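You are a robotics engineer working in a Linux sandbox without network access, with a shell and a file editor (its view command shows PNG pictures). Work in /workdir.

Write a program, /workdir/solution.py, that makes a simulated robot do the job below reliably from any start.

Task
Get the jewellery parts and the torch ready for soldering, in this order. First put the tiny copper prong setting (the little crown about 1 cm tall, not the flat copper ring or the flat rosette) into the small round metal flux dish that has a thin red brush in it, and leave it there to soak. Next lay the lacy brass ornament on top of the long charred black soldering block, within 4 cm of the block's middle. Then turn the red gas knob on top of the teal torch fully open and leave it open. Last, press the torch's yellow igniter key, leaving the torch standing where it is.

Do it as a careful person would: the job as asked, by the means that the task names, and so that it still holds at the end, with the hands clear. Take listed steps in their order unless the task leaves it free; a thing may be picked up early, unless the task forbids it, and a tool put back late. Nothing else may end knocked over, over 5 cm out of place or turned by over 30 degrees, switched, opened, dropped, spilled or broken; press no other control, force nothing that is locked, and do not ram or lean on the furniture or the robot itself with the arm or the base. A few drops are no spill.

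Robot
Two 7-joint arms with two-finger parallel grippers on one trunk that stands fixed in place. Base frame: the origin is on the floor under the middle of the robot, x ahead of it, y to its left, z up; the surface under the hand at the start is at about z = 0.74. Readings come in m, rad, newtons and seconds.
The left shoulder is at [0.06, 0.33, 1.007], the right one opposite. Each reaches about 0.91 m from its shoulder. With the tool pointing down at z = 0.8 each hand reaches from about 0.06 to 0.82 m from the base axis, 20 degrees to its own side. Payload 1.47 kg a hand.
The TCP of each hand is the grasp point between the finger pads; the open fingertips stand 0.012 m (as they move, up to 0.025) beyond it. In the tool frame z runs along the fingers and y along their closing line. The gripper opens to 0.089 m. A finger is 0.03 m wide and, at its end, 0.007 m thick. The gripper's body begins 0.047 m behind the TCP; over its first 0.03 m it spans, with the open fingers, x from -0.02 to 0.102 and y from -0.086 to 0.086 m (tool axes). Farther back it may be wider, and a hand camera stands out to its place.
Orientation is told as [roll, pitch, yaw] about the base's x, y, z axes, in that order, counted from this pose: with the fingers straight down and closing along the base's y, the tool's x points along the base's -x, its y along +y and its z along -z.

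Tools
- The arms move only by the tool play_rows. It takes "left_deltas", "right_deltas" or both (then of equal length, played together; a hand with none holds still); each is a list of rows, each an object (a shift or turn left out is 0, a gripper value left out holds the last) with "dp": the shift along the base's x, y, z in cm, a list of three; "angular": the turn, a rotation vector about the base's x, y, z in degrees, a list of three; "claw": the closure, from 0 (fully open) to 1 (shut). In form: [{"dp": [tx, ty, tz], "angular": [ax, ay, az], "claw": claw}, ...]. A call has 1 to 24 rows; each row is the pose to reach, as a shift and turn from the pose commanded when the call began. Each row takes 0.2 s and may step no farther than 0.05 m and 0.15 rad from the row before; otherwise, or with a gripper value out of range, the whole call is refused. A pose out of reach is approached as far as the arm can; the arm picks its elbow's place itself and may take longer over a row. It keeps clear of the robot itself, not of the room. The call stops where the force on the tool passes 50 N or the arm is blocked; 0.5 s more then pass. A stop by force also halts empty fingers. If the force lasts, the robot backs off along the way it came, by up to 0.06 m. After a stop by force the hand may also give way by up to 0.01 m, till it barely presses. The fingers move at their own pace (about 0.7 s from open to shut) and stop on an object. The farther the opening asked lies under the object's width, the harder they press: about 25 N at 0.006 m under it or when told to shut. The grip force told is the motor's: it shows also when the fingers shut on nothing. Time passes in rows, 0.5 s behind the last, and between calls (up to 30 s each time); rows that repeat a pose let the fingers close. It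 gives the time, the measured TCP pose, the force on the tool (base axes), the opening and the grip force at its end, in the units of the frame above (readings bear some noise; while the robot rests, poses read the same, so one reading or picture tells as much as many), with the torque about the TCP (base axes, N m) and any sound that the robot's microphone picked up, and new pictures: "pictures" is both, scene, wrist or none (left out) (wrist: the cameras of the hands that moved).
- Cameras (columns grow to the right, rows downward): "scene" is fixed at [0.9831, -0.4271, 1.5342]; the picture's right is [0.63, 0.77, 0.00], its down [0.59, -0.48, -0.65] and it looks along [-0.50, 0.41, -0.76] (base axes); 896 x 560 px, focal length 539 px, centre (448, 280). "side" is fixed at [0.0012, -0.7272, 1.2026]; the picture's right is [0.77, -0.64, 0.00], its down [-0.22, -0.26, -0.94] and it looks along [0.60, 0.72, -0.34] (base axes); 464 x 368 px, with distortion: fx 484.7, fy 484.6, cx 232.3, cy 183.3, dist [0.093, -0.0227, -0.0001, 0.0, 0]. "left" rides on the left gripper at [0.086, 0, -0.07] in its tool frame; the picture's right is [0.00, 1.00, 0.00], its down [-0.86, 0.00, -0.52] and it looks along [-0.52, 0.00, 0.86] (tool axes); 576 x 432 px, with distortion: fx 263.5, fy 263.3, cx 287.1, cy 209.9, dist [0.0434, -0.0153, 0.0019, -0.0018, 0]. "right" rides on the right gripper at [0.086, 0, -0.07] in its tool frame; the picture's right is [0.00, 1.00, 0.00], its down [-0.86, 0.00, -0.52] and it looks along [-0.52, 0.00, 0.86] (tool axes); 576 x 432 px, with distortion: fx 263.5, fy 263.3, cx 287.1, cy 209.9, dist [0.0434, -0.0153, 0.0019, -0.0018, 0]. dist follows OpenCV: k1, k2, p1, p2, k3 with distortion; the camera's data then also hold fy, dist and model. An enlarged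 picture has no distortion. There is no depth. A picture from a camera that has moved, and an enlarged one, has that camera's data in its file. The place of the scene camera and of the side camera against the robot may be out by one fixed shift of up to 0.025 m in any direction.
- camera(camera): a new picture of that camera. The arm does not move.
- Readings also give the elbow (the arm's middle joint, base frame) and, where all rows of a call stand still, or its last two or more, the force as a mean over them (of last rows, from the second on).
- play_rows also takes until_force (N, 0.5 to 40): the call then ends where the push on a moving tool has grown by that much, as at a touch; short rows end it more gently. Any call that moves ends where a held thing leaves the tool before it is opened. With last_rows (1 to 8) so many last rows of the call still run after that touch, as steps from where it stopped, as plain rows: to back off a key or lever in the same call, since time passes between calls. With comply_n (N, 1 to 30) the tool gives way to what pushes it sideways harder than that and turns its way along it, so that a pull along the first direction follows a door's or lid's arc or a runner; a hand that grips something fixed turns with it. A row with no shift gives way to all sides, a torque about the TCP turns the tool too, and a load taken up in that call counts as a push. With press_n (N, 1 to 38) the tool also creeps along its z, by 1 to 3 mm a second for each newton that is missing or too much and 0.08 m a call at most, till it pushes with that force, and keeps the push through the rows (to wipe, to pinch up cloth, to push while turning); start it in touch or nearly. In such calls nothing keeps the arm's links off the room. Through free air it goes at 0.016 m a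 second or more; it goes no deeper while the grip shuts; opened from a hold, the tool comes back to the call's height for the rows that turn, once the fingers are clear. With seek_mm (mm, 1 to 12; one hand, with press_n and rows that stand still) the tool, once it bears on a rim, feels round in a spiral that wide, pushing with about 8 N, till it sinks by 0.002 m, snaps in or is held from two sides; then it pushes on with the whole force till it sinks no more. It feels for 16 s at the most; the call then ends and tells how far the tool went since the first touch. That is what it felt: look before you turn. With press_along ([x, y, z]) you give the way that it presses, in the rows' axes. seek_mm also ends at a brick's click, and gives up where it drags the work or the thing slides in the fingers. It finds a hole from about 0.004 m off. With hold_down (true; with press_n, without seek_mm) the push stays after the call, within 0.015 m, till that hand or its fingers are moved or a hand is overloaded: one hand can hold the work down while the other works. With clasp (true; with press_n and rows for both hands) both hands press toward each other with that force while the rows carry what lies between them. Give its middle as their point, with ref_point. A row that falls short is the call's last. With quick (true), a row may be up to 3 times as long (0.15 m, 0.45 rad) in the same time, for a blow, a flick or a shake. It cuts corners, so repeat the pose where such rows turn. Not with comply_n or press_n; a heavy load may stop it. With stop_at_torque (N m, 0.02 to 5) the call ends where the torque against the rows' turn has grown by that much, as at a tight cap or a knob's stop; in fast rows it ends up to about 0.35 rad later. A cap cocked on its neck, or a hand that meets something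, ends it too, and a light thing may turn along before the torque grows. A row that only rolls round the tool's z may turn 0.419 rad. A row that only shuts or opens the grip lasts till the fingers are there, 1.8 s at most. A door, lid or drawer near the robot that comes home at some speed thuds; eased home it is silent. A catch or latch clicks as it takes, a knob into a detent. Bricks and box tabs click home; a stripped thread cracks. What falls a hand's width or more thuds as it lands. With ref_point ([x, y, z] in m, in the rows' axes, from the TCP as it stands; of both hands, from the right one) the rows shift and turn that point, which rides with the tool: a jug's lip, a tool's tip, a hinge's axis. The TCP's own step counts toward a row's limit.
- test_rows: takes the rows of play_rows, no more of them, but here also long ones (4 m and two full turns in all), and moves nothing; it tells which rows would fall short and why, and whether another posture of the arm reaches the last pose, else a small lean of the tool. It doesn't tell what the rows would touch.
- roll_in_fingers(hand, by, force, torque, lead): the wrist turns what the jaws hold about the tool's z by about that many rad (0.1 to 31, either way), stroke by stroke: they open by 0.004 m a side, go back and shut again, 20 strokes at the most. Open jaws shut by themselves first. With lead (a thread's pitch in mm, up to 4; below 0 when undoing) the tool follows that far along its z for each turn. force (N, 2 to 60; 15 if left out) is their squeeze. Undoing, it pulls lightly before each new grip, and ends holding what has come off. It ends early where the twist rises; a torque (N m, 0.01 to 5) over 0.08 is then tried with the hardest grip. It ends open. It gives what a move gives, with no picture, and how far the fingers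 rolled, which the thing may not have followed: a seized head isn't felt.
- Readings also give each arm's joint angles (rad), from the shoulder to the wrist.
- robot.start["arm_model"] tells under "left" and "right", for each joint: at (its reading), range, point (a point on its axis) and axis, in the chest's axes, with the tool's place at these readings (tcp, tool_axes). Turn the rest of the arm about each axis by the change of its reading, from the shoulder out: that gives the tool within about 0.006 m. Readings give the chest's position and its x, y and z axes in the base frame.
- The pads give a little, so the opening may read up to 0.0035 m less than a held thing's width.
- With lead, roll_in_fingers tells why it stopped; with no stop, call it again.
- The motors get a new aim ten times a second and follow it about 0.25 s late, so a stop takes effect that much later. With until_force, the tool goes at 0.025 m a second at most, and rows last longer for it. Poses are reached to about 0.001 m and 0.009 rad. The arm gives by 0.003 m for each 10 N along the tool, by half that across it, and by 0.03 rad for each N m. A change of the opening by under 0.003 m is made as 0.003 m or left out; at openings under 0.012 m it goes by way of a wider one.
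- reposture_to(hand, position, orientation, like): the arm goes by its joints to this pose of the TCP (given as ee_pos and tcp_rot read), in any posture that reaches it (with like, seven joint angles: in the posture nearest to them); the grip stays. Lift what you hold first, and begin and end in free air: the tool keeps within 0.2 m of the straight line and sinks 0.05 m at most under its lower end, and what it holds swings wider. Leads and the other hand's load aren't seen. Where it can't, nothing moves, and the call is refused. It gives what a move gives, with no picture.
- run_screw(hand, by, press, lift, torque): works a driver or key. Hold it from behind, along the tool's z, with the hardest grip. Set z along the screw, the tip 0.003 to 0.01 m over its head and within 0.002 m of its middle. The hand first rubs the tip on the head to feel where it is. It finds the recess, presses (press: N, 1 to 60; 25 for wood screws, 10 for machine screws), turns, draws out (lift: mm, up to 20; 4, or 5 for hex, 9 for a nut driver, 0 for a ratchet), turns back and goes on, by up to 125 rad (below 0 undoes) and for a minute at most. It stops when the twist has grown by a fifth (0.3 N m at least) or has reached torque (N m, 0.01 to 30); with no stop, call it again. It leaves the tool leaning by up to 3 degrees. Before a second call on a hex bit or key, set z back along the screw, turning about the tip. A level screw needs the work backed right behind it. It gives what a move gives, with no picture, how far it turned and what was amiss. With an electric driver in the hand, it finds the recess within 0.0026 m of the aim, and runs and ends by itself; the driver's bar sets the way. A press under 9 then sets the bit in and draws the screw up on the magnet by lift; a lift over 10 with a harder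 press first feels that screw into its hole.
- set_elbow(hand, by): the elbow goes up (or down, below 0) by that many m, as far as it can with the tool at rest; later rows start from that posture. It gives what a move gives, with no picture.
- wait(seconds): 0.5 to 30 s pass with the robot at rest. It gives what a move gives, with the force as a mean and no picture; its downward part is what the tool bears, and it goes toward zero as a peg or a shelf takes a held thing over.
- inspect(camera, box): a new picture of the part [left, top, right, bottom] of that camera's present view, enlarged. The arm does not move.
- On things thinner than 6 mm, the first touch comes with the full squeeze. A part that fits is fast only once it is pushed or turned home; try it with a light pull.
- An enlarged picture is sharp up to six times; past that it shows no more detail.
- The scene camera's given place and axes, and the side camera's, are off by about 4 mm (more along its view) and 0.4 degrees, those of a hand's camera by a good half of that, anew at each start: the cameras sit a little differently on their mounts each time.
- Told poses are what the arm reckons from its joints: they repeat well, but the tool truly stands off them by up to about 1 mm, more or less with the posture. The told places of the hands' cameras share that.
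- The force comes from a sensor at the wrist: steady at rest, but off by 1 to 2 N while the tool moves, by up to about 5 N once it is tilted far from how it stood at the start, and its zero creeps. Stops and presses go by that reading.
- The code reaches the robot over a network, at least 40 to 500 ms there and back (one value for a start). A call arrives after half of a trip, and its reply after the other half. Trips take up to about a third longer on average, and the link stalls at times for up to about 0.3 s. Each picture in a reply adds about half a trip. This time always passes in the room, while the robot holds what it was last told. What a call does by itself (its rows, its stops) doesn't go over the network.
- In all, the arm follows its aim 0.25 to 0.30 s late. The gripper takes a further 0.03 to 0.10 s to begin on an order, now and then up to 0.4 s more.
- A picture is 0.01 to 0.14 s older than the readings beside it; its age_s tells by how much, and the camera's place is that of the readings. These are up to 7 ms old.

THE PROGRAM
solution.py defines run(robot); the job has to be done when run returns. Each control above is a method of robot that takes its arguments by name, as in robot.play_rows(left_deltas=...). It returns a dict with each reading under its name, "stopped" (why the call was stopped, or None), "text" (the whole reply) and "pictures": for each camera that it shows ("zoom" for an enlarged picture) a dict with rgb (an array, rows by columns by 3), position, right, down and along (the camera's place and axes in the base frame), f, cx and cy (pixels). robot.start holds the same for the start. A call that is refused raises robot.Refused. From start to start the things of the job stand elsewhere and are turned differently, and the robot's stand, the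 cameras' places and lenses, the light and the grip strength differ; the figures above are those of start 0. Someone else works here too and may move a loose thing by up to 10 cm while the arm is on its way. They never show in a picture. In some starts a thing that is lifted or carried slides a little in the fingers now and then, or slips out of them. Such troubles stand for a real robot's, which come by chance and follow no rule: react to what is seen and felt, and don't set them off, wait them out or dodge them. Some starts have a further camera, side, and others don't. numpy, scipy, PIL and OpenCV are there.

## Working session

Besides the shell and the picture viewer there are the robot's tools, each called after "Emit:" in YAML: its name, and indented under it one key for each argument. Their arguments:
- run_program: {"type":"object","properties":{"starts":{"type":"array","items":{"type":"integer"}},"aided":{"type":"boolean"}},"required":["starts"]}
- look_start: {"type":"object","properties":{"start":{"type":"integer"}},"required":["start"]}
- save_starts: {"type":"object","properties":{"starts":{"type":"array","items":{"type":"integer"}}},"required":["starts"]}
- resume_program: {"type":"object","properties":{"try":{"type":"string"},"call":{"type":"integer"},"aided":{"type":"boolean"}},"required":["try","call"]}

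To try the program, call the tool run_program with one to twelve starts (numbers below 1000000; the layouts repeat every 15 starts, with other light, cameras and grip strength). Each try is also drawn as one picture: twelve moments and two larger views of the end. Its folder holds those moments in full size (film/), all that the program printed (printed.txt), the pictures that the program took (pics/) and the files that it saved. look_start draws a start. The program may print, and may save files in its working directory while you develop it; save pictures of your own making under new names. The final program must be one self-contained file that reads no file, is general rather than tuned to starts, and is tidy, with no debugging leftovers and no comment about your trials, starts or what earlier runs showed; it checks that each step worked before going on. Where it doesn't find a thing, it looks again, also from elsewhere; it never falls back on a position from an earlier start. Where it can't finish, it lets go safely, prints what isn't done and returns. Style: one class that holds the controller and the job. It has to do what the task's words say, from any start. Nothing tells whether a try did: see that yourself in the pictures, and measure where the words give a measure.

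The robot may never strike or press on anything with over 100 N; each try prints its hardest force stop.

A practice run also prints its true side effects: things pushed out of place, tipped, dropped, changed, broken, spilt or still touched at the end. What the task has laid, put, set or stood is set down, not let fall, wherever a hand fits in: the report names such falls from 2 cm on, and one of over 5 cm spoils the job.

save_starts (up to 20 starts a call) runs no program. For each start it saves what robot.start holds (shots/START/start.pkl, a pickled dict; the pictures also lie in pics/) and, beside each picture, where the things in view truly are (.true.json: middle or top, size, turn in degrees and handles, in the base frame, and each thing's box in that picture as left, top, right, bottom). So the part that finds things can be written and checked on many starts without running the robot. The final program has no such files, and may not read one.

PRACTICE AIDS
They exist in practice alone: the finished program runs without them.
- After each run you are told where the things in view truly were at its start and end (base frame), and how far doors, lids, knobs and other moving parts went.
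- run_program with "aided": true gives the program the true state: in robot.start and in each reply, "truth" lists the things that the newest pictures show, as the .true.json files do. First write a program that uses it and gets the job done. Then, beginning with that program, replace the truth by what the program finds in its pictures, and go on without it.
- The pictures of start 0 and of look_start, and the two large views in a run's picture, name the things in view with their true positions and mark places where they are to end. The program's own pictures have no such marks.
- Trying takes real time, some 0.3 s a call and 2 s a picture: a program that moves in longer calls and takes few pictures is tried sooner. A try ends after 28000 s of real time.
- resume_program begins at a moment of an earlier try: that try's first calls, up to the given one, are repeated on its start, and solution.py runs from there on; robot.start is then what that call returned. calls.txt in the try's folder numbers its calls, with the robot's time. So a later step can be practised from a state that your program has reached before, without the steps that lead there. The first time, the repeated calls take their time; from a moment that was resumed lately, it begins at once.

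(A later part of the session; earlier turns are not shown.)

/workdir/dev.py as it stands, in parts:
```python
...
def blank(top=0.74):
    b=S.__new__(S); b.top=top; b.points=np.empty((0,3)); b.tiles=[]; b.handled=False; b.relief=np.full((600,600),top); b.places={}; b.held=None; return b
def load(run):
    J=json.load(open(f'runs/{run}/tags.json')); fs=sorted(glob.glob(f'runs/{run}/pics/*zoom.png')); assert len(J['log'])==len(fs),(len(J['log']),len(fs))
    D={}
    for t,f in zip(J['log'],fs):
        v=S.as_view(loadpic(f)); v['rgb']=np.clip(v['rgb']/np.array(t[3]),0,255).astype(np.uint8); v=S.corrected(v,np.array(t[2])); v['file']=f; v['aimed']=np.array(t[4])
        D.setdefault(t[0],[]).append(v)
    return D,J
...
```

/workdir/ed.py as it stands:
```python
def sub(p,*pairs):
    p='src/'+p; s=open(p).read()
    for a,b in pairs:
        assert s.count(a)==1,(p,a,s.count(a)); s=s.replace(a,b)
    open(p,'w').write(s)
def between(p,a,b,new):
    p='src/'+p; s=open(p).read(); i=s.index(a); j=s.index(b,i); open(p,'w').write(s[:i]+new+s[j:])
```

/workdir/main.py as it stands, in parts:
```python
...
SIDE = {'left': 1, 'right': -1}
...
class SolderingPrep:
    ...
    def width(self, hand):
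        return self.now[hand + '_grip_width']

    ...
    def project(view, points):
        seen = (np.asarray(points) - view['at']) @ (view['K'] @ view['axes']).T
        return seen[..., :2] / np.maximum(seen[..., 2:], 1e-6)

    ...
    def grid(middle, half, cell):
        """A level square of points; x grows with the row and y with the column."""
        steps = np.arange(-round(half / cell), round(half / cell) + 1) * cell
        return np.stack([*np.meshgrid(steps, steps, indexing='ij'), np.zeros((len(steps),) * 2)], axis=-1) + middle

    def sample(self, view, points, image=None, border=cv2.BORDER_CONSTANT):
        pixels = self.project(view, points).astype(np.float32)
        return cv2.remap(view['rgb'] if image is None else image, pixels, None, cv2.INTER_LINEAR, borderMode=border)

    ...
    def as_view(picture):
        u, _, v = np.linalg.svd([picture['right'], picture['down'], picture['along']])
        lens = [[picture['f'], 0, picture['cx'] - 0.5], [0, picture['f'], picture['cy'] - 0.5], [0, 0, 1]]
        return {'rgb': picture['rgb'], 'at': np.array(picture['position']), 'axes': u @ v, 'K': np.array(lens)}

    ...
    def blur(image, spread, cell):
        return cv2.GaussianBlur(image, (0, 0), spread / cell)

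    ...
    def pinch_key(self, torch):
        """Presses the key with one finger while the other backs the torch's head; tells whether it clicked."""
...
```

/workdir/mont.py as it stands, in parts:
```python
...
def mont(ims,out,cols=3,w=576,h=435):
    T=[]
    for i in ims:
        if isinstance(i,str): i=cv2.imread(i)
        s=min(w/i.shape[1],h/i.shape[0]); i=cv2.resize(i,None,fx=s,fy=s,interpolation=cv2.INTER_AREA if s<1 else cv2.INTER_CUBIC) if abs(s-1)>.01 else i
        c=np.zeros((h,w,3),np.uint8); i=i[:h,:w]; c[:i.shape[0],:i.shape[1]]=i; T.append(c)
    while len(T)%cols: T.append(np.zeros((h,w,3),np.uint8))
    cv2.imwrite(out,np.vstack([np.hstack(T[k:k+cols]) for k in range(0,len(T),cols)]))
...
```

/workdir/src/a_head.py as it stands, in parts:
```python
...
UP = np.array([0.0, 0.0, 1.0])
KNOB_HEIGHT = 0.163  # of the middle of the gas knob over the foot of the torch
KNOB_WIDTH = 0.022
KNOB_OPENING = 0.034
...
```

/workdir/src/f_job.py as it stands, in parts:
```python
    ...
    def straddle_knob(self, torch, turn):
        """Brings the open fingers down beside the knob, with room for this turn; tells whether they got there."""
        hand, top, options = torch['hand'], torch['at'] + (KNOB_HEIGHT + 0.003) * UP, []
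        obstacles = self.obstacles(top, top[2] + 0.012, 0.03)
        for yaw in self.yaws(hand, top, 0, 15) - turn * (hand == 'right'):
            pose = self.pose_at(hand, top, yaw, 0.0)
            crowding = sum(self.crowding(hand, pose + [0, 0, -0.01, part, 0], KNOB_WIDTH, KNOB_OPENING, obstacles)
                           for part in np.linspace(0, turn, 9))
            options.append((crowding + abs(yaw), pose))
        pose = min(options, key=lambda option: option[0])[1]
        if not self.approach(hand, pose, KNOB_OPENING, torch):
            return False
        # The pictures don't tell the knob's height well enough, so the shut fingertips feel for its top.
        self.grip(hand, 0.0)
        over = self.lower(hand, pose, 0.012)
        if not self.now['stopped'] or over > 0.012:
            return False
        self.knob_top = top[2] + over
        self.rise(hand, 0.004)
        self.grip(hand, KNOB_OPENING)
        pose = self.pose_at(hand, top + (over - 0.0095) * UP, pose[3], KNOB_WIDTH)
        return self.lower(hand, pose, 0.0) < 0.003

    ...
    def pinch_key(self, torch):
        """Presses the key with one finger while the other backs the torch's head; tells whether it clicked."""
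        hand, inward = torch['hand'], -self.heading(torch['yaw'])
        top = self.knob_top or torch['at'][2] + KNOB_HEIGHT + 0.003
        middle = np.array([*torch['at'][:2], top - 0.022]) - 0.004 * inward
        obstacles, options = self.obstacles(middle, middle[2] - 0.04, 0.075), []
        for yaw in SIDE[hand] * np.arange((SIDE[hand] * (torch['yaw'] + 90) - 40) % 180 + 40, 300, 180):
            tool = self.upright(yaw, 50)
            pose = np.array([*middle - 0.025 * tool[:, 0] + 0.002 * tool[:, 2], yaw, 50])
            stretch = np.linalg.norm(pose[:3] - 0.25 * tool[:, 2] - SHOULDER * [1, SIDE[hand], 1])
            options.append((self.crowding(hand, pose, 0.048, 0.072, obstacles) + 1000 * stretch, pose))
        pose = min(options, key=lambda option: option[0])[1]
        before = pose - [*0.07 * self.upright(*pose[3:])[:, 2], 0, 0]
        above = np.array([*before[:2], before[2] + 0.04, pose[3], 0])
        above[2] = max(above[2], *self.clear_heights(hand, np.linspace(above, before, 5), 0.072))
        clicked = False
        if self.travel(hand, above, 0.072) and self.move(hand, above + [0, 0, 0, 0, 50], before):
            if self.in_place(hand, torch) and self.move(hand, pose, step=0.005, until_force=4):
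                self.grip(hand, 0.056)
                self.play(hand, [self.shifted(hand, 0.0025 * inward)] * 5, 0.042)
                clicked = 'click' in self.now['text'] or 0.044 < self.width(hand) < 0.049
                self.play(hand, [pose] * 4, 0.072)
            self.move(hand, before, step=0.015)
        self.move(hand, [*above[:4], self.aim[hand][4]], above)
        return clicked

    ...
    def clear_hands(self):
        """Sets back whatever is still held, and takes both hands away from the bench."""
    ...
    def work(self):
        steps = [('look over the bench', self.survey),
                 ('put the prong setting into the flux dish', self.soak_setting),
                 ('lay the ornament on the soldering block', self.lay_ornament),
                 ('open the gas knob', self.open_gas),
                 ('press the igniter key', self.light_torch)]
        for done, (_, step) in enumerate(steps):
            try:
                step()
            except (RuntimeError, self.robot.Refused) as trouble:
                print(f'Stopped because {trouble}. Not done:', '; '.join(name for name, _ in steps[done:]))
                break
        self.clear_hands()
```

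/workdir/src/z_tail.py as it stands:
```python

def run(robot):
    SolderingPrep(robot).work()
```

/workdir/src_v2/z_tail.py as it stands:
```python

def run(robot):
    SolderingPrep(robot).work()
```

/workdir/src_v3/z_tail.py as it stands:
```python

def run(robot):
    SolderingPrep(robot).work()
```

View /workdir/v/a.png

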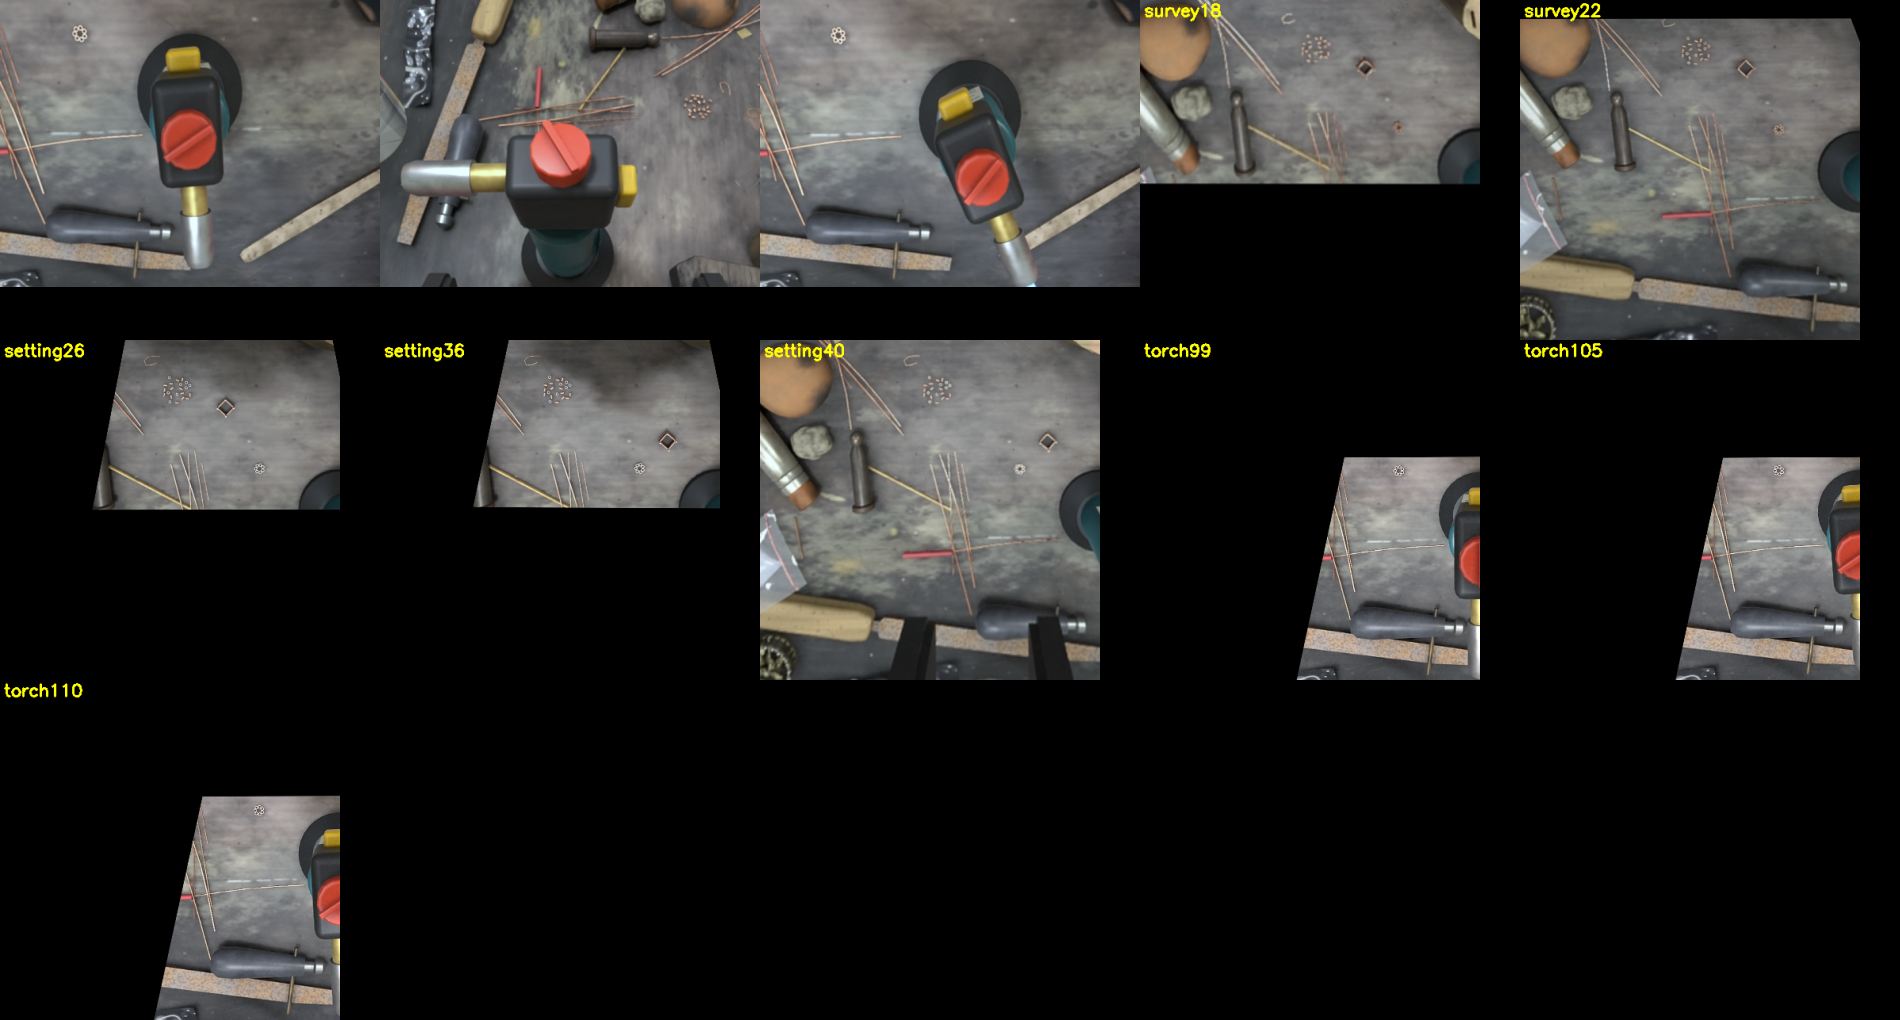

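```bash
cd /workdir; python3 - <<'EOF'
from dev import *
D,J=load('021_start56'); b=blank(); ims=[]
plane=b.grid([.65,-.14,.741],.11,.0005)
for t in ('setting40','ornament81','hoverornament90','torch99'):
    ims.append(b.sample(D[t][0],plane)[...,::-1].copy())
mont(ims,'v/a.png',4,441,441)
EOF
sed -n '214,222p' runs/021_start55/calls.txt | tr '\n' ';'
cat > src/dev_key.py <<'EOF'

def run(robot):
    np.set_printoptions(suppress=True)
    S=dict(robot.start); S['pictures']={h:robot.camera(camera=h)['pictures'][h] for h in SIDE}
    class R:
        start=S
        def __getattr__(s,n): return getattr(robot,n)
    def truth():
        r=robot.camera(camera='scene'); T={t['name']:t for t in r['truth']}
        cv2.imwrite('k%d.png'%len(N),r['pictures']['scene']['rgb'][...,::-1]); N.append(1)
        return T.get('torch gas knob',{}).get('centre'),[T.get('butane torch',{}).get(k) for k in('yaw','tilt')]
    N=[]
    class K(SolderingPrep):
        def play(self,hand,poses,*a,**k):
            ok=super().play(hand,poses,*a,**k); print(self.aim[hand].round(3),self.width(hand),self.now[hand+'_contact_force'],truth()); return ok
        def in_place(self,*a): return True
    b=K(R()); b.knob_top=0.9086
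    b.pinch_key({'hand':'left','at':np.array([0.5675,0.089,0.7442]),'yaw':-176,'name':'torch'})
EOF
cat main.py src/dev_key.py > solution.py
```

```text
214 382.8 s play_rows;215 383.1 s inspect;216 387.0 s play_rows;217 388.6 s play_rows;218 390.5 s play_rows;219 392.1 s play_rows;220 394.2 s play_rows;221 397.4 s play_rows;222 401.7 s play_rows;
```

Emit:
resume_program:
  try: "021_start55"
  call: 212
  aided: true

```text
start 55: the program ran to its end; ended at 401 s after 18 calls; force stops 0; side effects: none; picture: runs/022_start55/film.png
truly, at the start (base frame, m): copper prong setting middle [0.316, 0.045, 0.744], turned 152.0 degrees; flux dish middle [0.34, 0.114, 0.755], turned -90.0 degrees; brass filigree ornament middle [0.703, -0.21, 0.749], turned -98.0 degrees; charred soldering block middle [0.436, 0.268, 0.761], turned -90.0 degrees; torch gas knob middle [0.57, 0.09, 0.901], turned to 0.0 degrees (shut 0.0, open 120.0); torch igniter key middle [0.543, 0.09, 0.871], slid to -0.0 (shut 0.0, open 0.005); sooted clay tile middle [0.389, 0.274, 0.744], turned -90.0 degrees; flux brush middle [0.337, 0.136, 0.768], turned -91.0 degrees; broken black tile middle [0.487, 0.298, 0.744], turned -90.0 degrees; round wooden block middle [0.403, 0.075, 0.781], turned -90.0 degrees; butane torch middle [0.585, 0.09, 0.818], turned -90.0 degrees; chain nose pliers middle [0.362, -0.066, 0.745], turned -90.0 degrees; chain nose pliers handle middle [0.334, -0.067, 0.745], turned to 0.0 degrees (shut 0.0, open 35.0); bent copper strip middle [0.397, -0.099, 0.74], turned -90.0 degrees; lid middle [0.762, -0.007, 1.053], turned -90.0 degrees; steel binding wire middle [0.391, -0.01, 0.74], turned -90.0 degrees
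truly, at the end (base frame, m): copper prong setting middle [0.333, 0.108, 0.759], turned -30.0 degrees; flux dish middle [0.338, 0.112, 0.755], turned -90.0 degrees; brass filigree ornament middle [0.44, 0.268, 0.782], turned -78.0 degrees; charred soldering block middle [0.436, 0.268, 0.761], turned -90.0 degrees; torch gas knob middle [0.571, 0.09, 0.901], turned to 119.0 degrees (shut 0.0, open 120.0); torch igniter key middle [0.544, 0.089, 0.871], slid to -0.0 (shut 0.0, open 0.005); butane torch middle [0.586, 0.091, 0.818], turned -88.0 degrees; soldering tweezers leaf middle [0.652, 0.193, 0.745], turned to -0.0 degrees (shut 0.0, open 2.0); soldering tweezers middle [0.644, 0.205, 0.741], turned -90.0 degrees; round wooden block middle [0.403, 0.075, 0.781], turned -90.0 degrees; tiny copper rosette middle [0.535, 0.019, 0.741], turned -90.0 degrees; broken black tile middle [0.487, 0.298, 0.744], turned -90.0 degrees; black pin vice middle [0.68, 0.029, 0.752], turned -90.0 degrees; water bottle middle [0.762, -0.007, 0.899], turned -90.0 degrees; lid middle [0.762, -0.007, 1.053], turned -90.0 degrees; fine copper wire middle [0.547, -0.03, 0.74], turned -90.0 degrees
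truly, parts that move: torch gas knob turns from 0 (shut) to 120 (open) degrees: 0 at the start, 0 to 119 on the way, 119 at the end; torch igniter key slides from 0 (shut) to 5 (open) mm: -0 at the start, -0 to 5 on the way, -0 at the end; chain nose pliers handle turns from 0 (shut) to 35 (open) degrees: 0 at the start, 0 to 0 on the way, 0 at the end; soldering tweezers leaf turns from 0 (shut) to 2 (open) degrees: -0 at the start, -0 to -0 on the way, -0 at the end; blue lined tool drawer slides from 0 (shut) to 330 (open) mm: 0 at the start, 0 to 0 on the way, 0 at the end
[ 0.559  0.157  0.951 94.     0.   ] 0.0717 [0.0, -0.1, -0.1] ([0.569, 0.09, 0.901], [-85.0, 0])
[ 0.559  0.157  0.911 94.    50.   ] 0.0717 [-2.3, 0.6, 0.7] ([0.569, 0.09, 0.901], [-85.0, 0])
[ 0.563  0.103  0.866 94.    50.   ] 0.0717 [-1.5, 1.0, 1.1] ([0.57, 0.091, 0.901], [-88.0, 0])
[ 0.563  0.103  0.866 94.    50.   ] 0.0557 [-1.6, 1.0, 0.3] ([0.569, 0.091, 0.901], [-88.0, 0])
[ 0.565  0.103  0.866 94.    50.   ] 0.0479 [-3.2, 1.0, 3.2] ([0.567, 0.09, 0.901], [-88.0, 0])
[ 0.563  0.103  0.866 94.    50.   ] 0.0725 [-2.1, 0.7, 0.5] ([0.57, 0.09, 0.901], [-88.0, 0])
[ 0.559  0.157  0.911 94.    50.   ] 0.0725 [-2.1, 0.9, 0.6] ([0.571, 0.09, 0.901], [-88.0, 0])
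[ 0.559  0.157  0.951 94.     0.   ] 0.0725 [0.0, -0.5, 0.1] ([0.571, 0.09, 0.901], [-88.0, 0])
```

View /workdir/v/a.png

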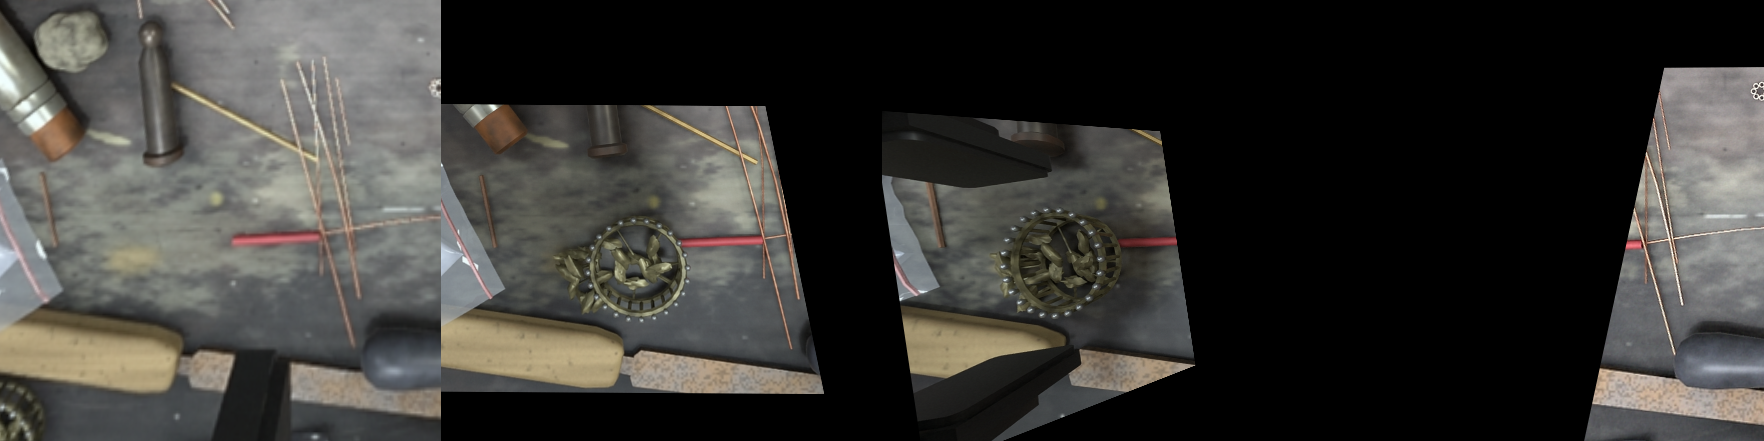

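```bash
cd /workdir; cat > src/dev_key.py <<'EOF'

def run(robot):
    np.set_printoptions(suppress=True)
    S=dict(robot.start); S['pictures']={h:robot.camera(camera=h)['pictures'][h] for h in SIDE}
    class R:
        start=S
        def __getattr__(s,n): return getattr(robot,n)
    def truth():
        r=robot.camera(camera='scene'); T={t['name']:t for t in r['truth']}
        return np.array(T['torch gas knob']['centre']),T['butane torch']['yaw']
    class K(SolderingPrep):
        def in_place(self,*a): return True
        def grip(self,*a):
            self.mid=truth()
            if self.first:
                self.first=False; robot.inspect(camera='left',box=[150,180,430,400])
                p=robot.camera(camera='scene')['pictures']['scene']; u,v=self.project(self.as_view(p),self.aim['left'][:3]); robot.inspect(camera='scene',box=[int(u-60),int(v-45),int(u+60),int(v+45)])
            return super().grip(*a)
    b=K(R()); b.first=True; at,yaw=truth()
    for dz,dy in TRIALS:
        b.knob_top=0.9086+dz/1000
        c=b.pinch_key({'hand':'left','at':np.array([at[0],at[1]+dy/1000,0.7442]),'yaw':yaw-90,'name':'torch'})
        a2,y2=truth(); print(dz,dy,c,'in',((b.mid[0]-at)*1000).round()[:2],b.mid[1]-yaw,'all',((a2-at)*1000).round()[:2],y2-yaw); at,yaw=a2,y2
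TRIALS=[(-2,0),(-4,0),(-6,0),(-8,0),(-10,0),(-12,0),(-6,2),(-6,-2),(-4,2),(-4,-2),(-2,2),(-2,-2),(0,0),(0,2),(0,-2)]
EOF
cat main.py src/dev_key.py > solution.py; python3 - <<'EOF'
import cv2,numpy as np
a,b=[cv2.imread('runs/021_start56/film/'+n) for n in('00_0s.png','11_477s.png')]; print(a.shape)
d=np.abs(cv2.blur(a,(2,2)).astype(int)-cv2.blur(b,(2,2))).max(axis=2)
c=lambda i:cv2.resize(i[170:400,290:600],None,fx=2,fy=2,interpolation=cv2.INTER_CUBIC)
cv2.imwrite('v/b.png',np.hstack([c(a),c(b),c(cv2.cvtColor(np.clip(d*4,0,255).astype(np.uint8),cv2.COLOR_GRAY2BGR))]))
EOF
```

```text
(400, 640, 3)
```

Emit:
resume_program:
  try: "021_start55"
  call: 212
  aided: true

```text
start 55: the program ran to its end; ended at 673 s after 156 calls; force stops 0; side effects: none; picture: runs/023_start55/film.png
truly, at the start (base frame, m): copper prong setting middle [0.316, 0.045, 0.744], turned 152.0 degrees; flux dish middle [0.34, 0.114, 0.755], turned -90.0 degrees; brass filigree ornament middle [0.703, -0.21, 0.749], turned -98.0 degrees; charred soldering block middle [0.436, 0.268, 0.761], turned -90.0 degrees; torch gas knob middle [0.57, 0.09, 0.901], turned to 0.0 degrees (shut 0.0, open 120.0); torch igniter key middle [0.543, 0.09, 0.871], slid to -0.0 (shut 0.0, open 0.005); sooted clay tile middle [0.389, 0.274, 0.744], turned -90.0 degrees; flux brush middle [0.337, 0.136, 0.768], turned -91.0 degrees; broken black tile middle [0.487, 0.298, 0.744], turned -90.0 degrees; round wooden block middle [0.403, 0.075, 0.781], turned -90.0 degrees; butane torch middle [0.585, 0.09, 0.818], turned -90.0 degrees; chain nose pliers middle [0.362, -0.066, 0.745], turned -90.0 degrees; chain nose pliers handle middle [0.334, -0.067, 0.745], turned to 0.0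 degrees (shut 0.0, open 35.0); bent copper strip middle [0.397, -0.099, 0.74], turned -90.0 degrees; lid middle [0.762, -0.007, 1.053], turned -90.0 degrees; steel binding wire middle [0.391, -0.01, 0.74], turned -90.0 degrees
truly, at the end (base frame, m): copper prong setting middle [0.333, 0.108, 0.759], turned -30.0 degrees; flux dish middle [0.338, 0.112, 0.755], turned -90.0 degrees; brass filigree ornament middle [0.44, 0.268, 0.782], turned -78.0 degrees; charred soldering block middle [0.436, 0.268, 0.761], turned -90.0 degrees; torch gas knob middle [0.606, 0.091, 0.901], turned to 119.0 degrees (shut 0.0, open 120.0); torch igniter key middle [0.58, 0.089, 0.871], slid to -0.0 (shut 0.0, open 0.005); butane torch middle [0.621, 0.092, 0.818], turned -85.0 degrees; soldering tweezers leaf middle [0.652, 0.193, 0.745], turned to -0.0 degrees (shut 0.0, open 2.0); soldering tweezers middle [0.644, 0.205, 0.741], turned -90.0 degrees; water bottle middle [0.762, -0.007, 0.899], turned -90.0 degrees; black pin vice middle [0.68, 0.029, 0.752], turned -90.0 degrees; tiny copper rosette middle [0.535, 0.019, 0.741], turned -90.0 degrees; lid middle [0.762, -0.007, 1.053], turned -90.0 degrees; broken black tile middle [0.487, 0.298, 0.744], turned -90.0 degrees; round wooden block middle [0.403, 0.075, 0.781], turned -90.0 degrees; pink quench bowl middle [0.696, 0.33, 0.768], turned -90.0 degrees
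truly, parts that move: torch gas knob turns from 0 (shut) to 120 (open) degrees: 0 at the start, 0 to 119 on the way, 119 at the end; torch igniter key slides from 0 (shut) to 5 (open) mm: -0 at the start, -0 to 5 on the way, -0 at the end; chain nose pliers handle turns from 0 (shut) to 35 (open) degrees: 0 at the start, 0 to 0 on the way, 0 at the end; soldering tweezers leaf turns from 0 (shut) to 2 (open) degrees: -0 at the start, -0 to -0 on the way, -0 at the end
-2 0 True in [0. 0.] 0.0 all [3. 0.] 0.0
-4 0 True in [0. 0.] 0.0 all [3. 1.] 0.0
-6 0 True in [0. 0.] 0.0 all [2. 0.] 0.0
-8 0 True in [0. 0.] 0.0 all [3. 0.] 0.0
-10 0 True in [0. 0.] 0.0 all [ 0. -1.] 0.0
-12 0 True in [0. 0.] 0.0 all [2. 0.] -1.0
-6 2 True in [0. 0.] 0.0 all [1. 0.] 1.0
-6 -2 True in [0. 0.] 0.0 all [3. 1.] 0.0
-4 2 True in [0. 0.] 0.0 all [2. 0.] 0.0
-4 -2 True in [0. 0.] 0.0 all [3. 0.] 0.0
-2 2 True in [0. 0.] 0.0 all [3. 1.] 0.0
-2 -2 True in [0. 0.] 0.0 all [3. 0.] 0.0
0 0 True in [2. 1.] -5.0 all [3. 0.] -2.0
0 2 True in [0. 0.] 0.0 all [3. 0.] 2.0
0 -2 True in [ 2. -1.] -4.0 all [ 3. -1.] 0.0
```

View /workdir/v/b.png

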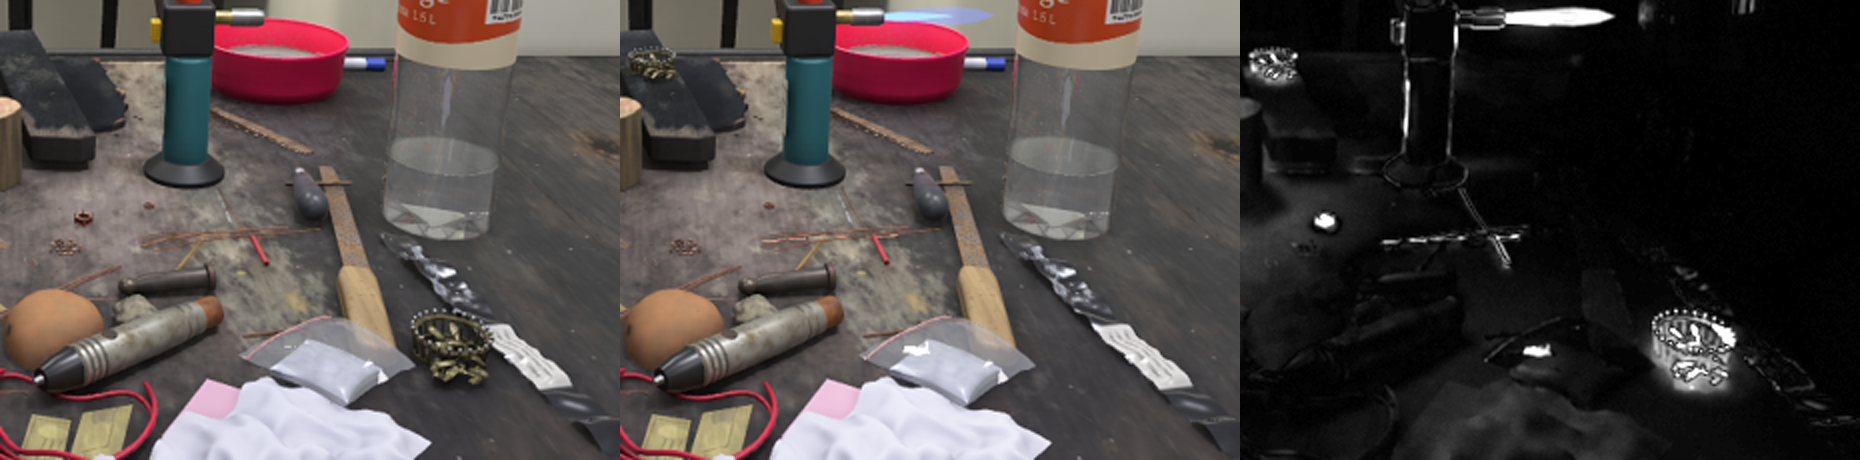

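```bash
cd /workdir; cat > /tmp/e.py <<'EOF'
from ed import *
sub('f_job.py',("top - 0.022])","top - 0.028])"),("(over - 0.0095)","(over - 0.0115)"),
("top = self.knob_top or torch['at'][2] + KNOB_HEIGHT + 0.003","top = self.knob_top or torch['at'][2] + KNOB_TOP"),
("torch['at'] + (KNOB_HEIGHT + 0.003) * UP","torch['at'] + KNOB_TOP * UP"),
("""        self.clear_hands()
""","""        try:
            self.clear_hands()
        except self.robot.Refused as trouble:
            print(f'Stopped because {trouble}. Not done: take the hands back')
"""))
sub('a_head.py',("KNOB_HEIGHT = 0.163  # of the middle of the gas knob over the foot of the torch\n","KNOB_HEIGHT = 0.163  # of the gas knob's disc over the foot of the torch\nKNOB_TOP = 0.168  # of the ridge on it\n"))
EOF
python3 /tmp/e.py; ./mk.sh; awk 'length>120{print FILENAME": "FNR": "length}' src/[a-f]_*.py
```

```text
src/b_motion.py: 133: 121
src/c_see.py: 147: 125
src/c_see.py: 163: 124
src/d_find.py: 49: 123
src/d_find.py: 78: 122
src/d_find.py: 114: 123
src/d_find.py: 123: 125
src/d_find.py: 177: 123
src/d_find.py: 184: 128
src/d_find.py: 220: 125
src/d_find.py: 244: 123
src/e_search.py: 26: 126
```

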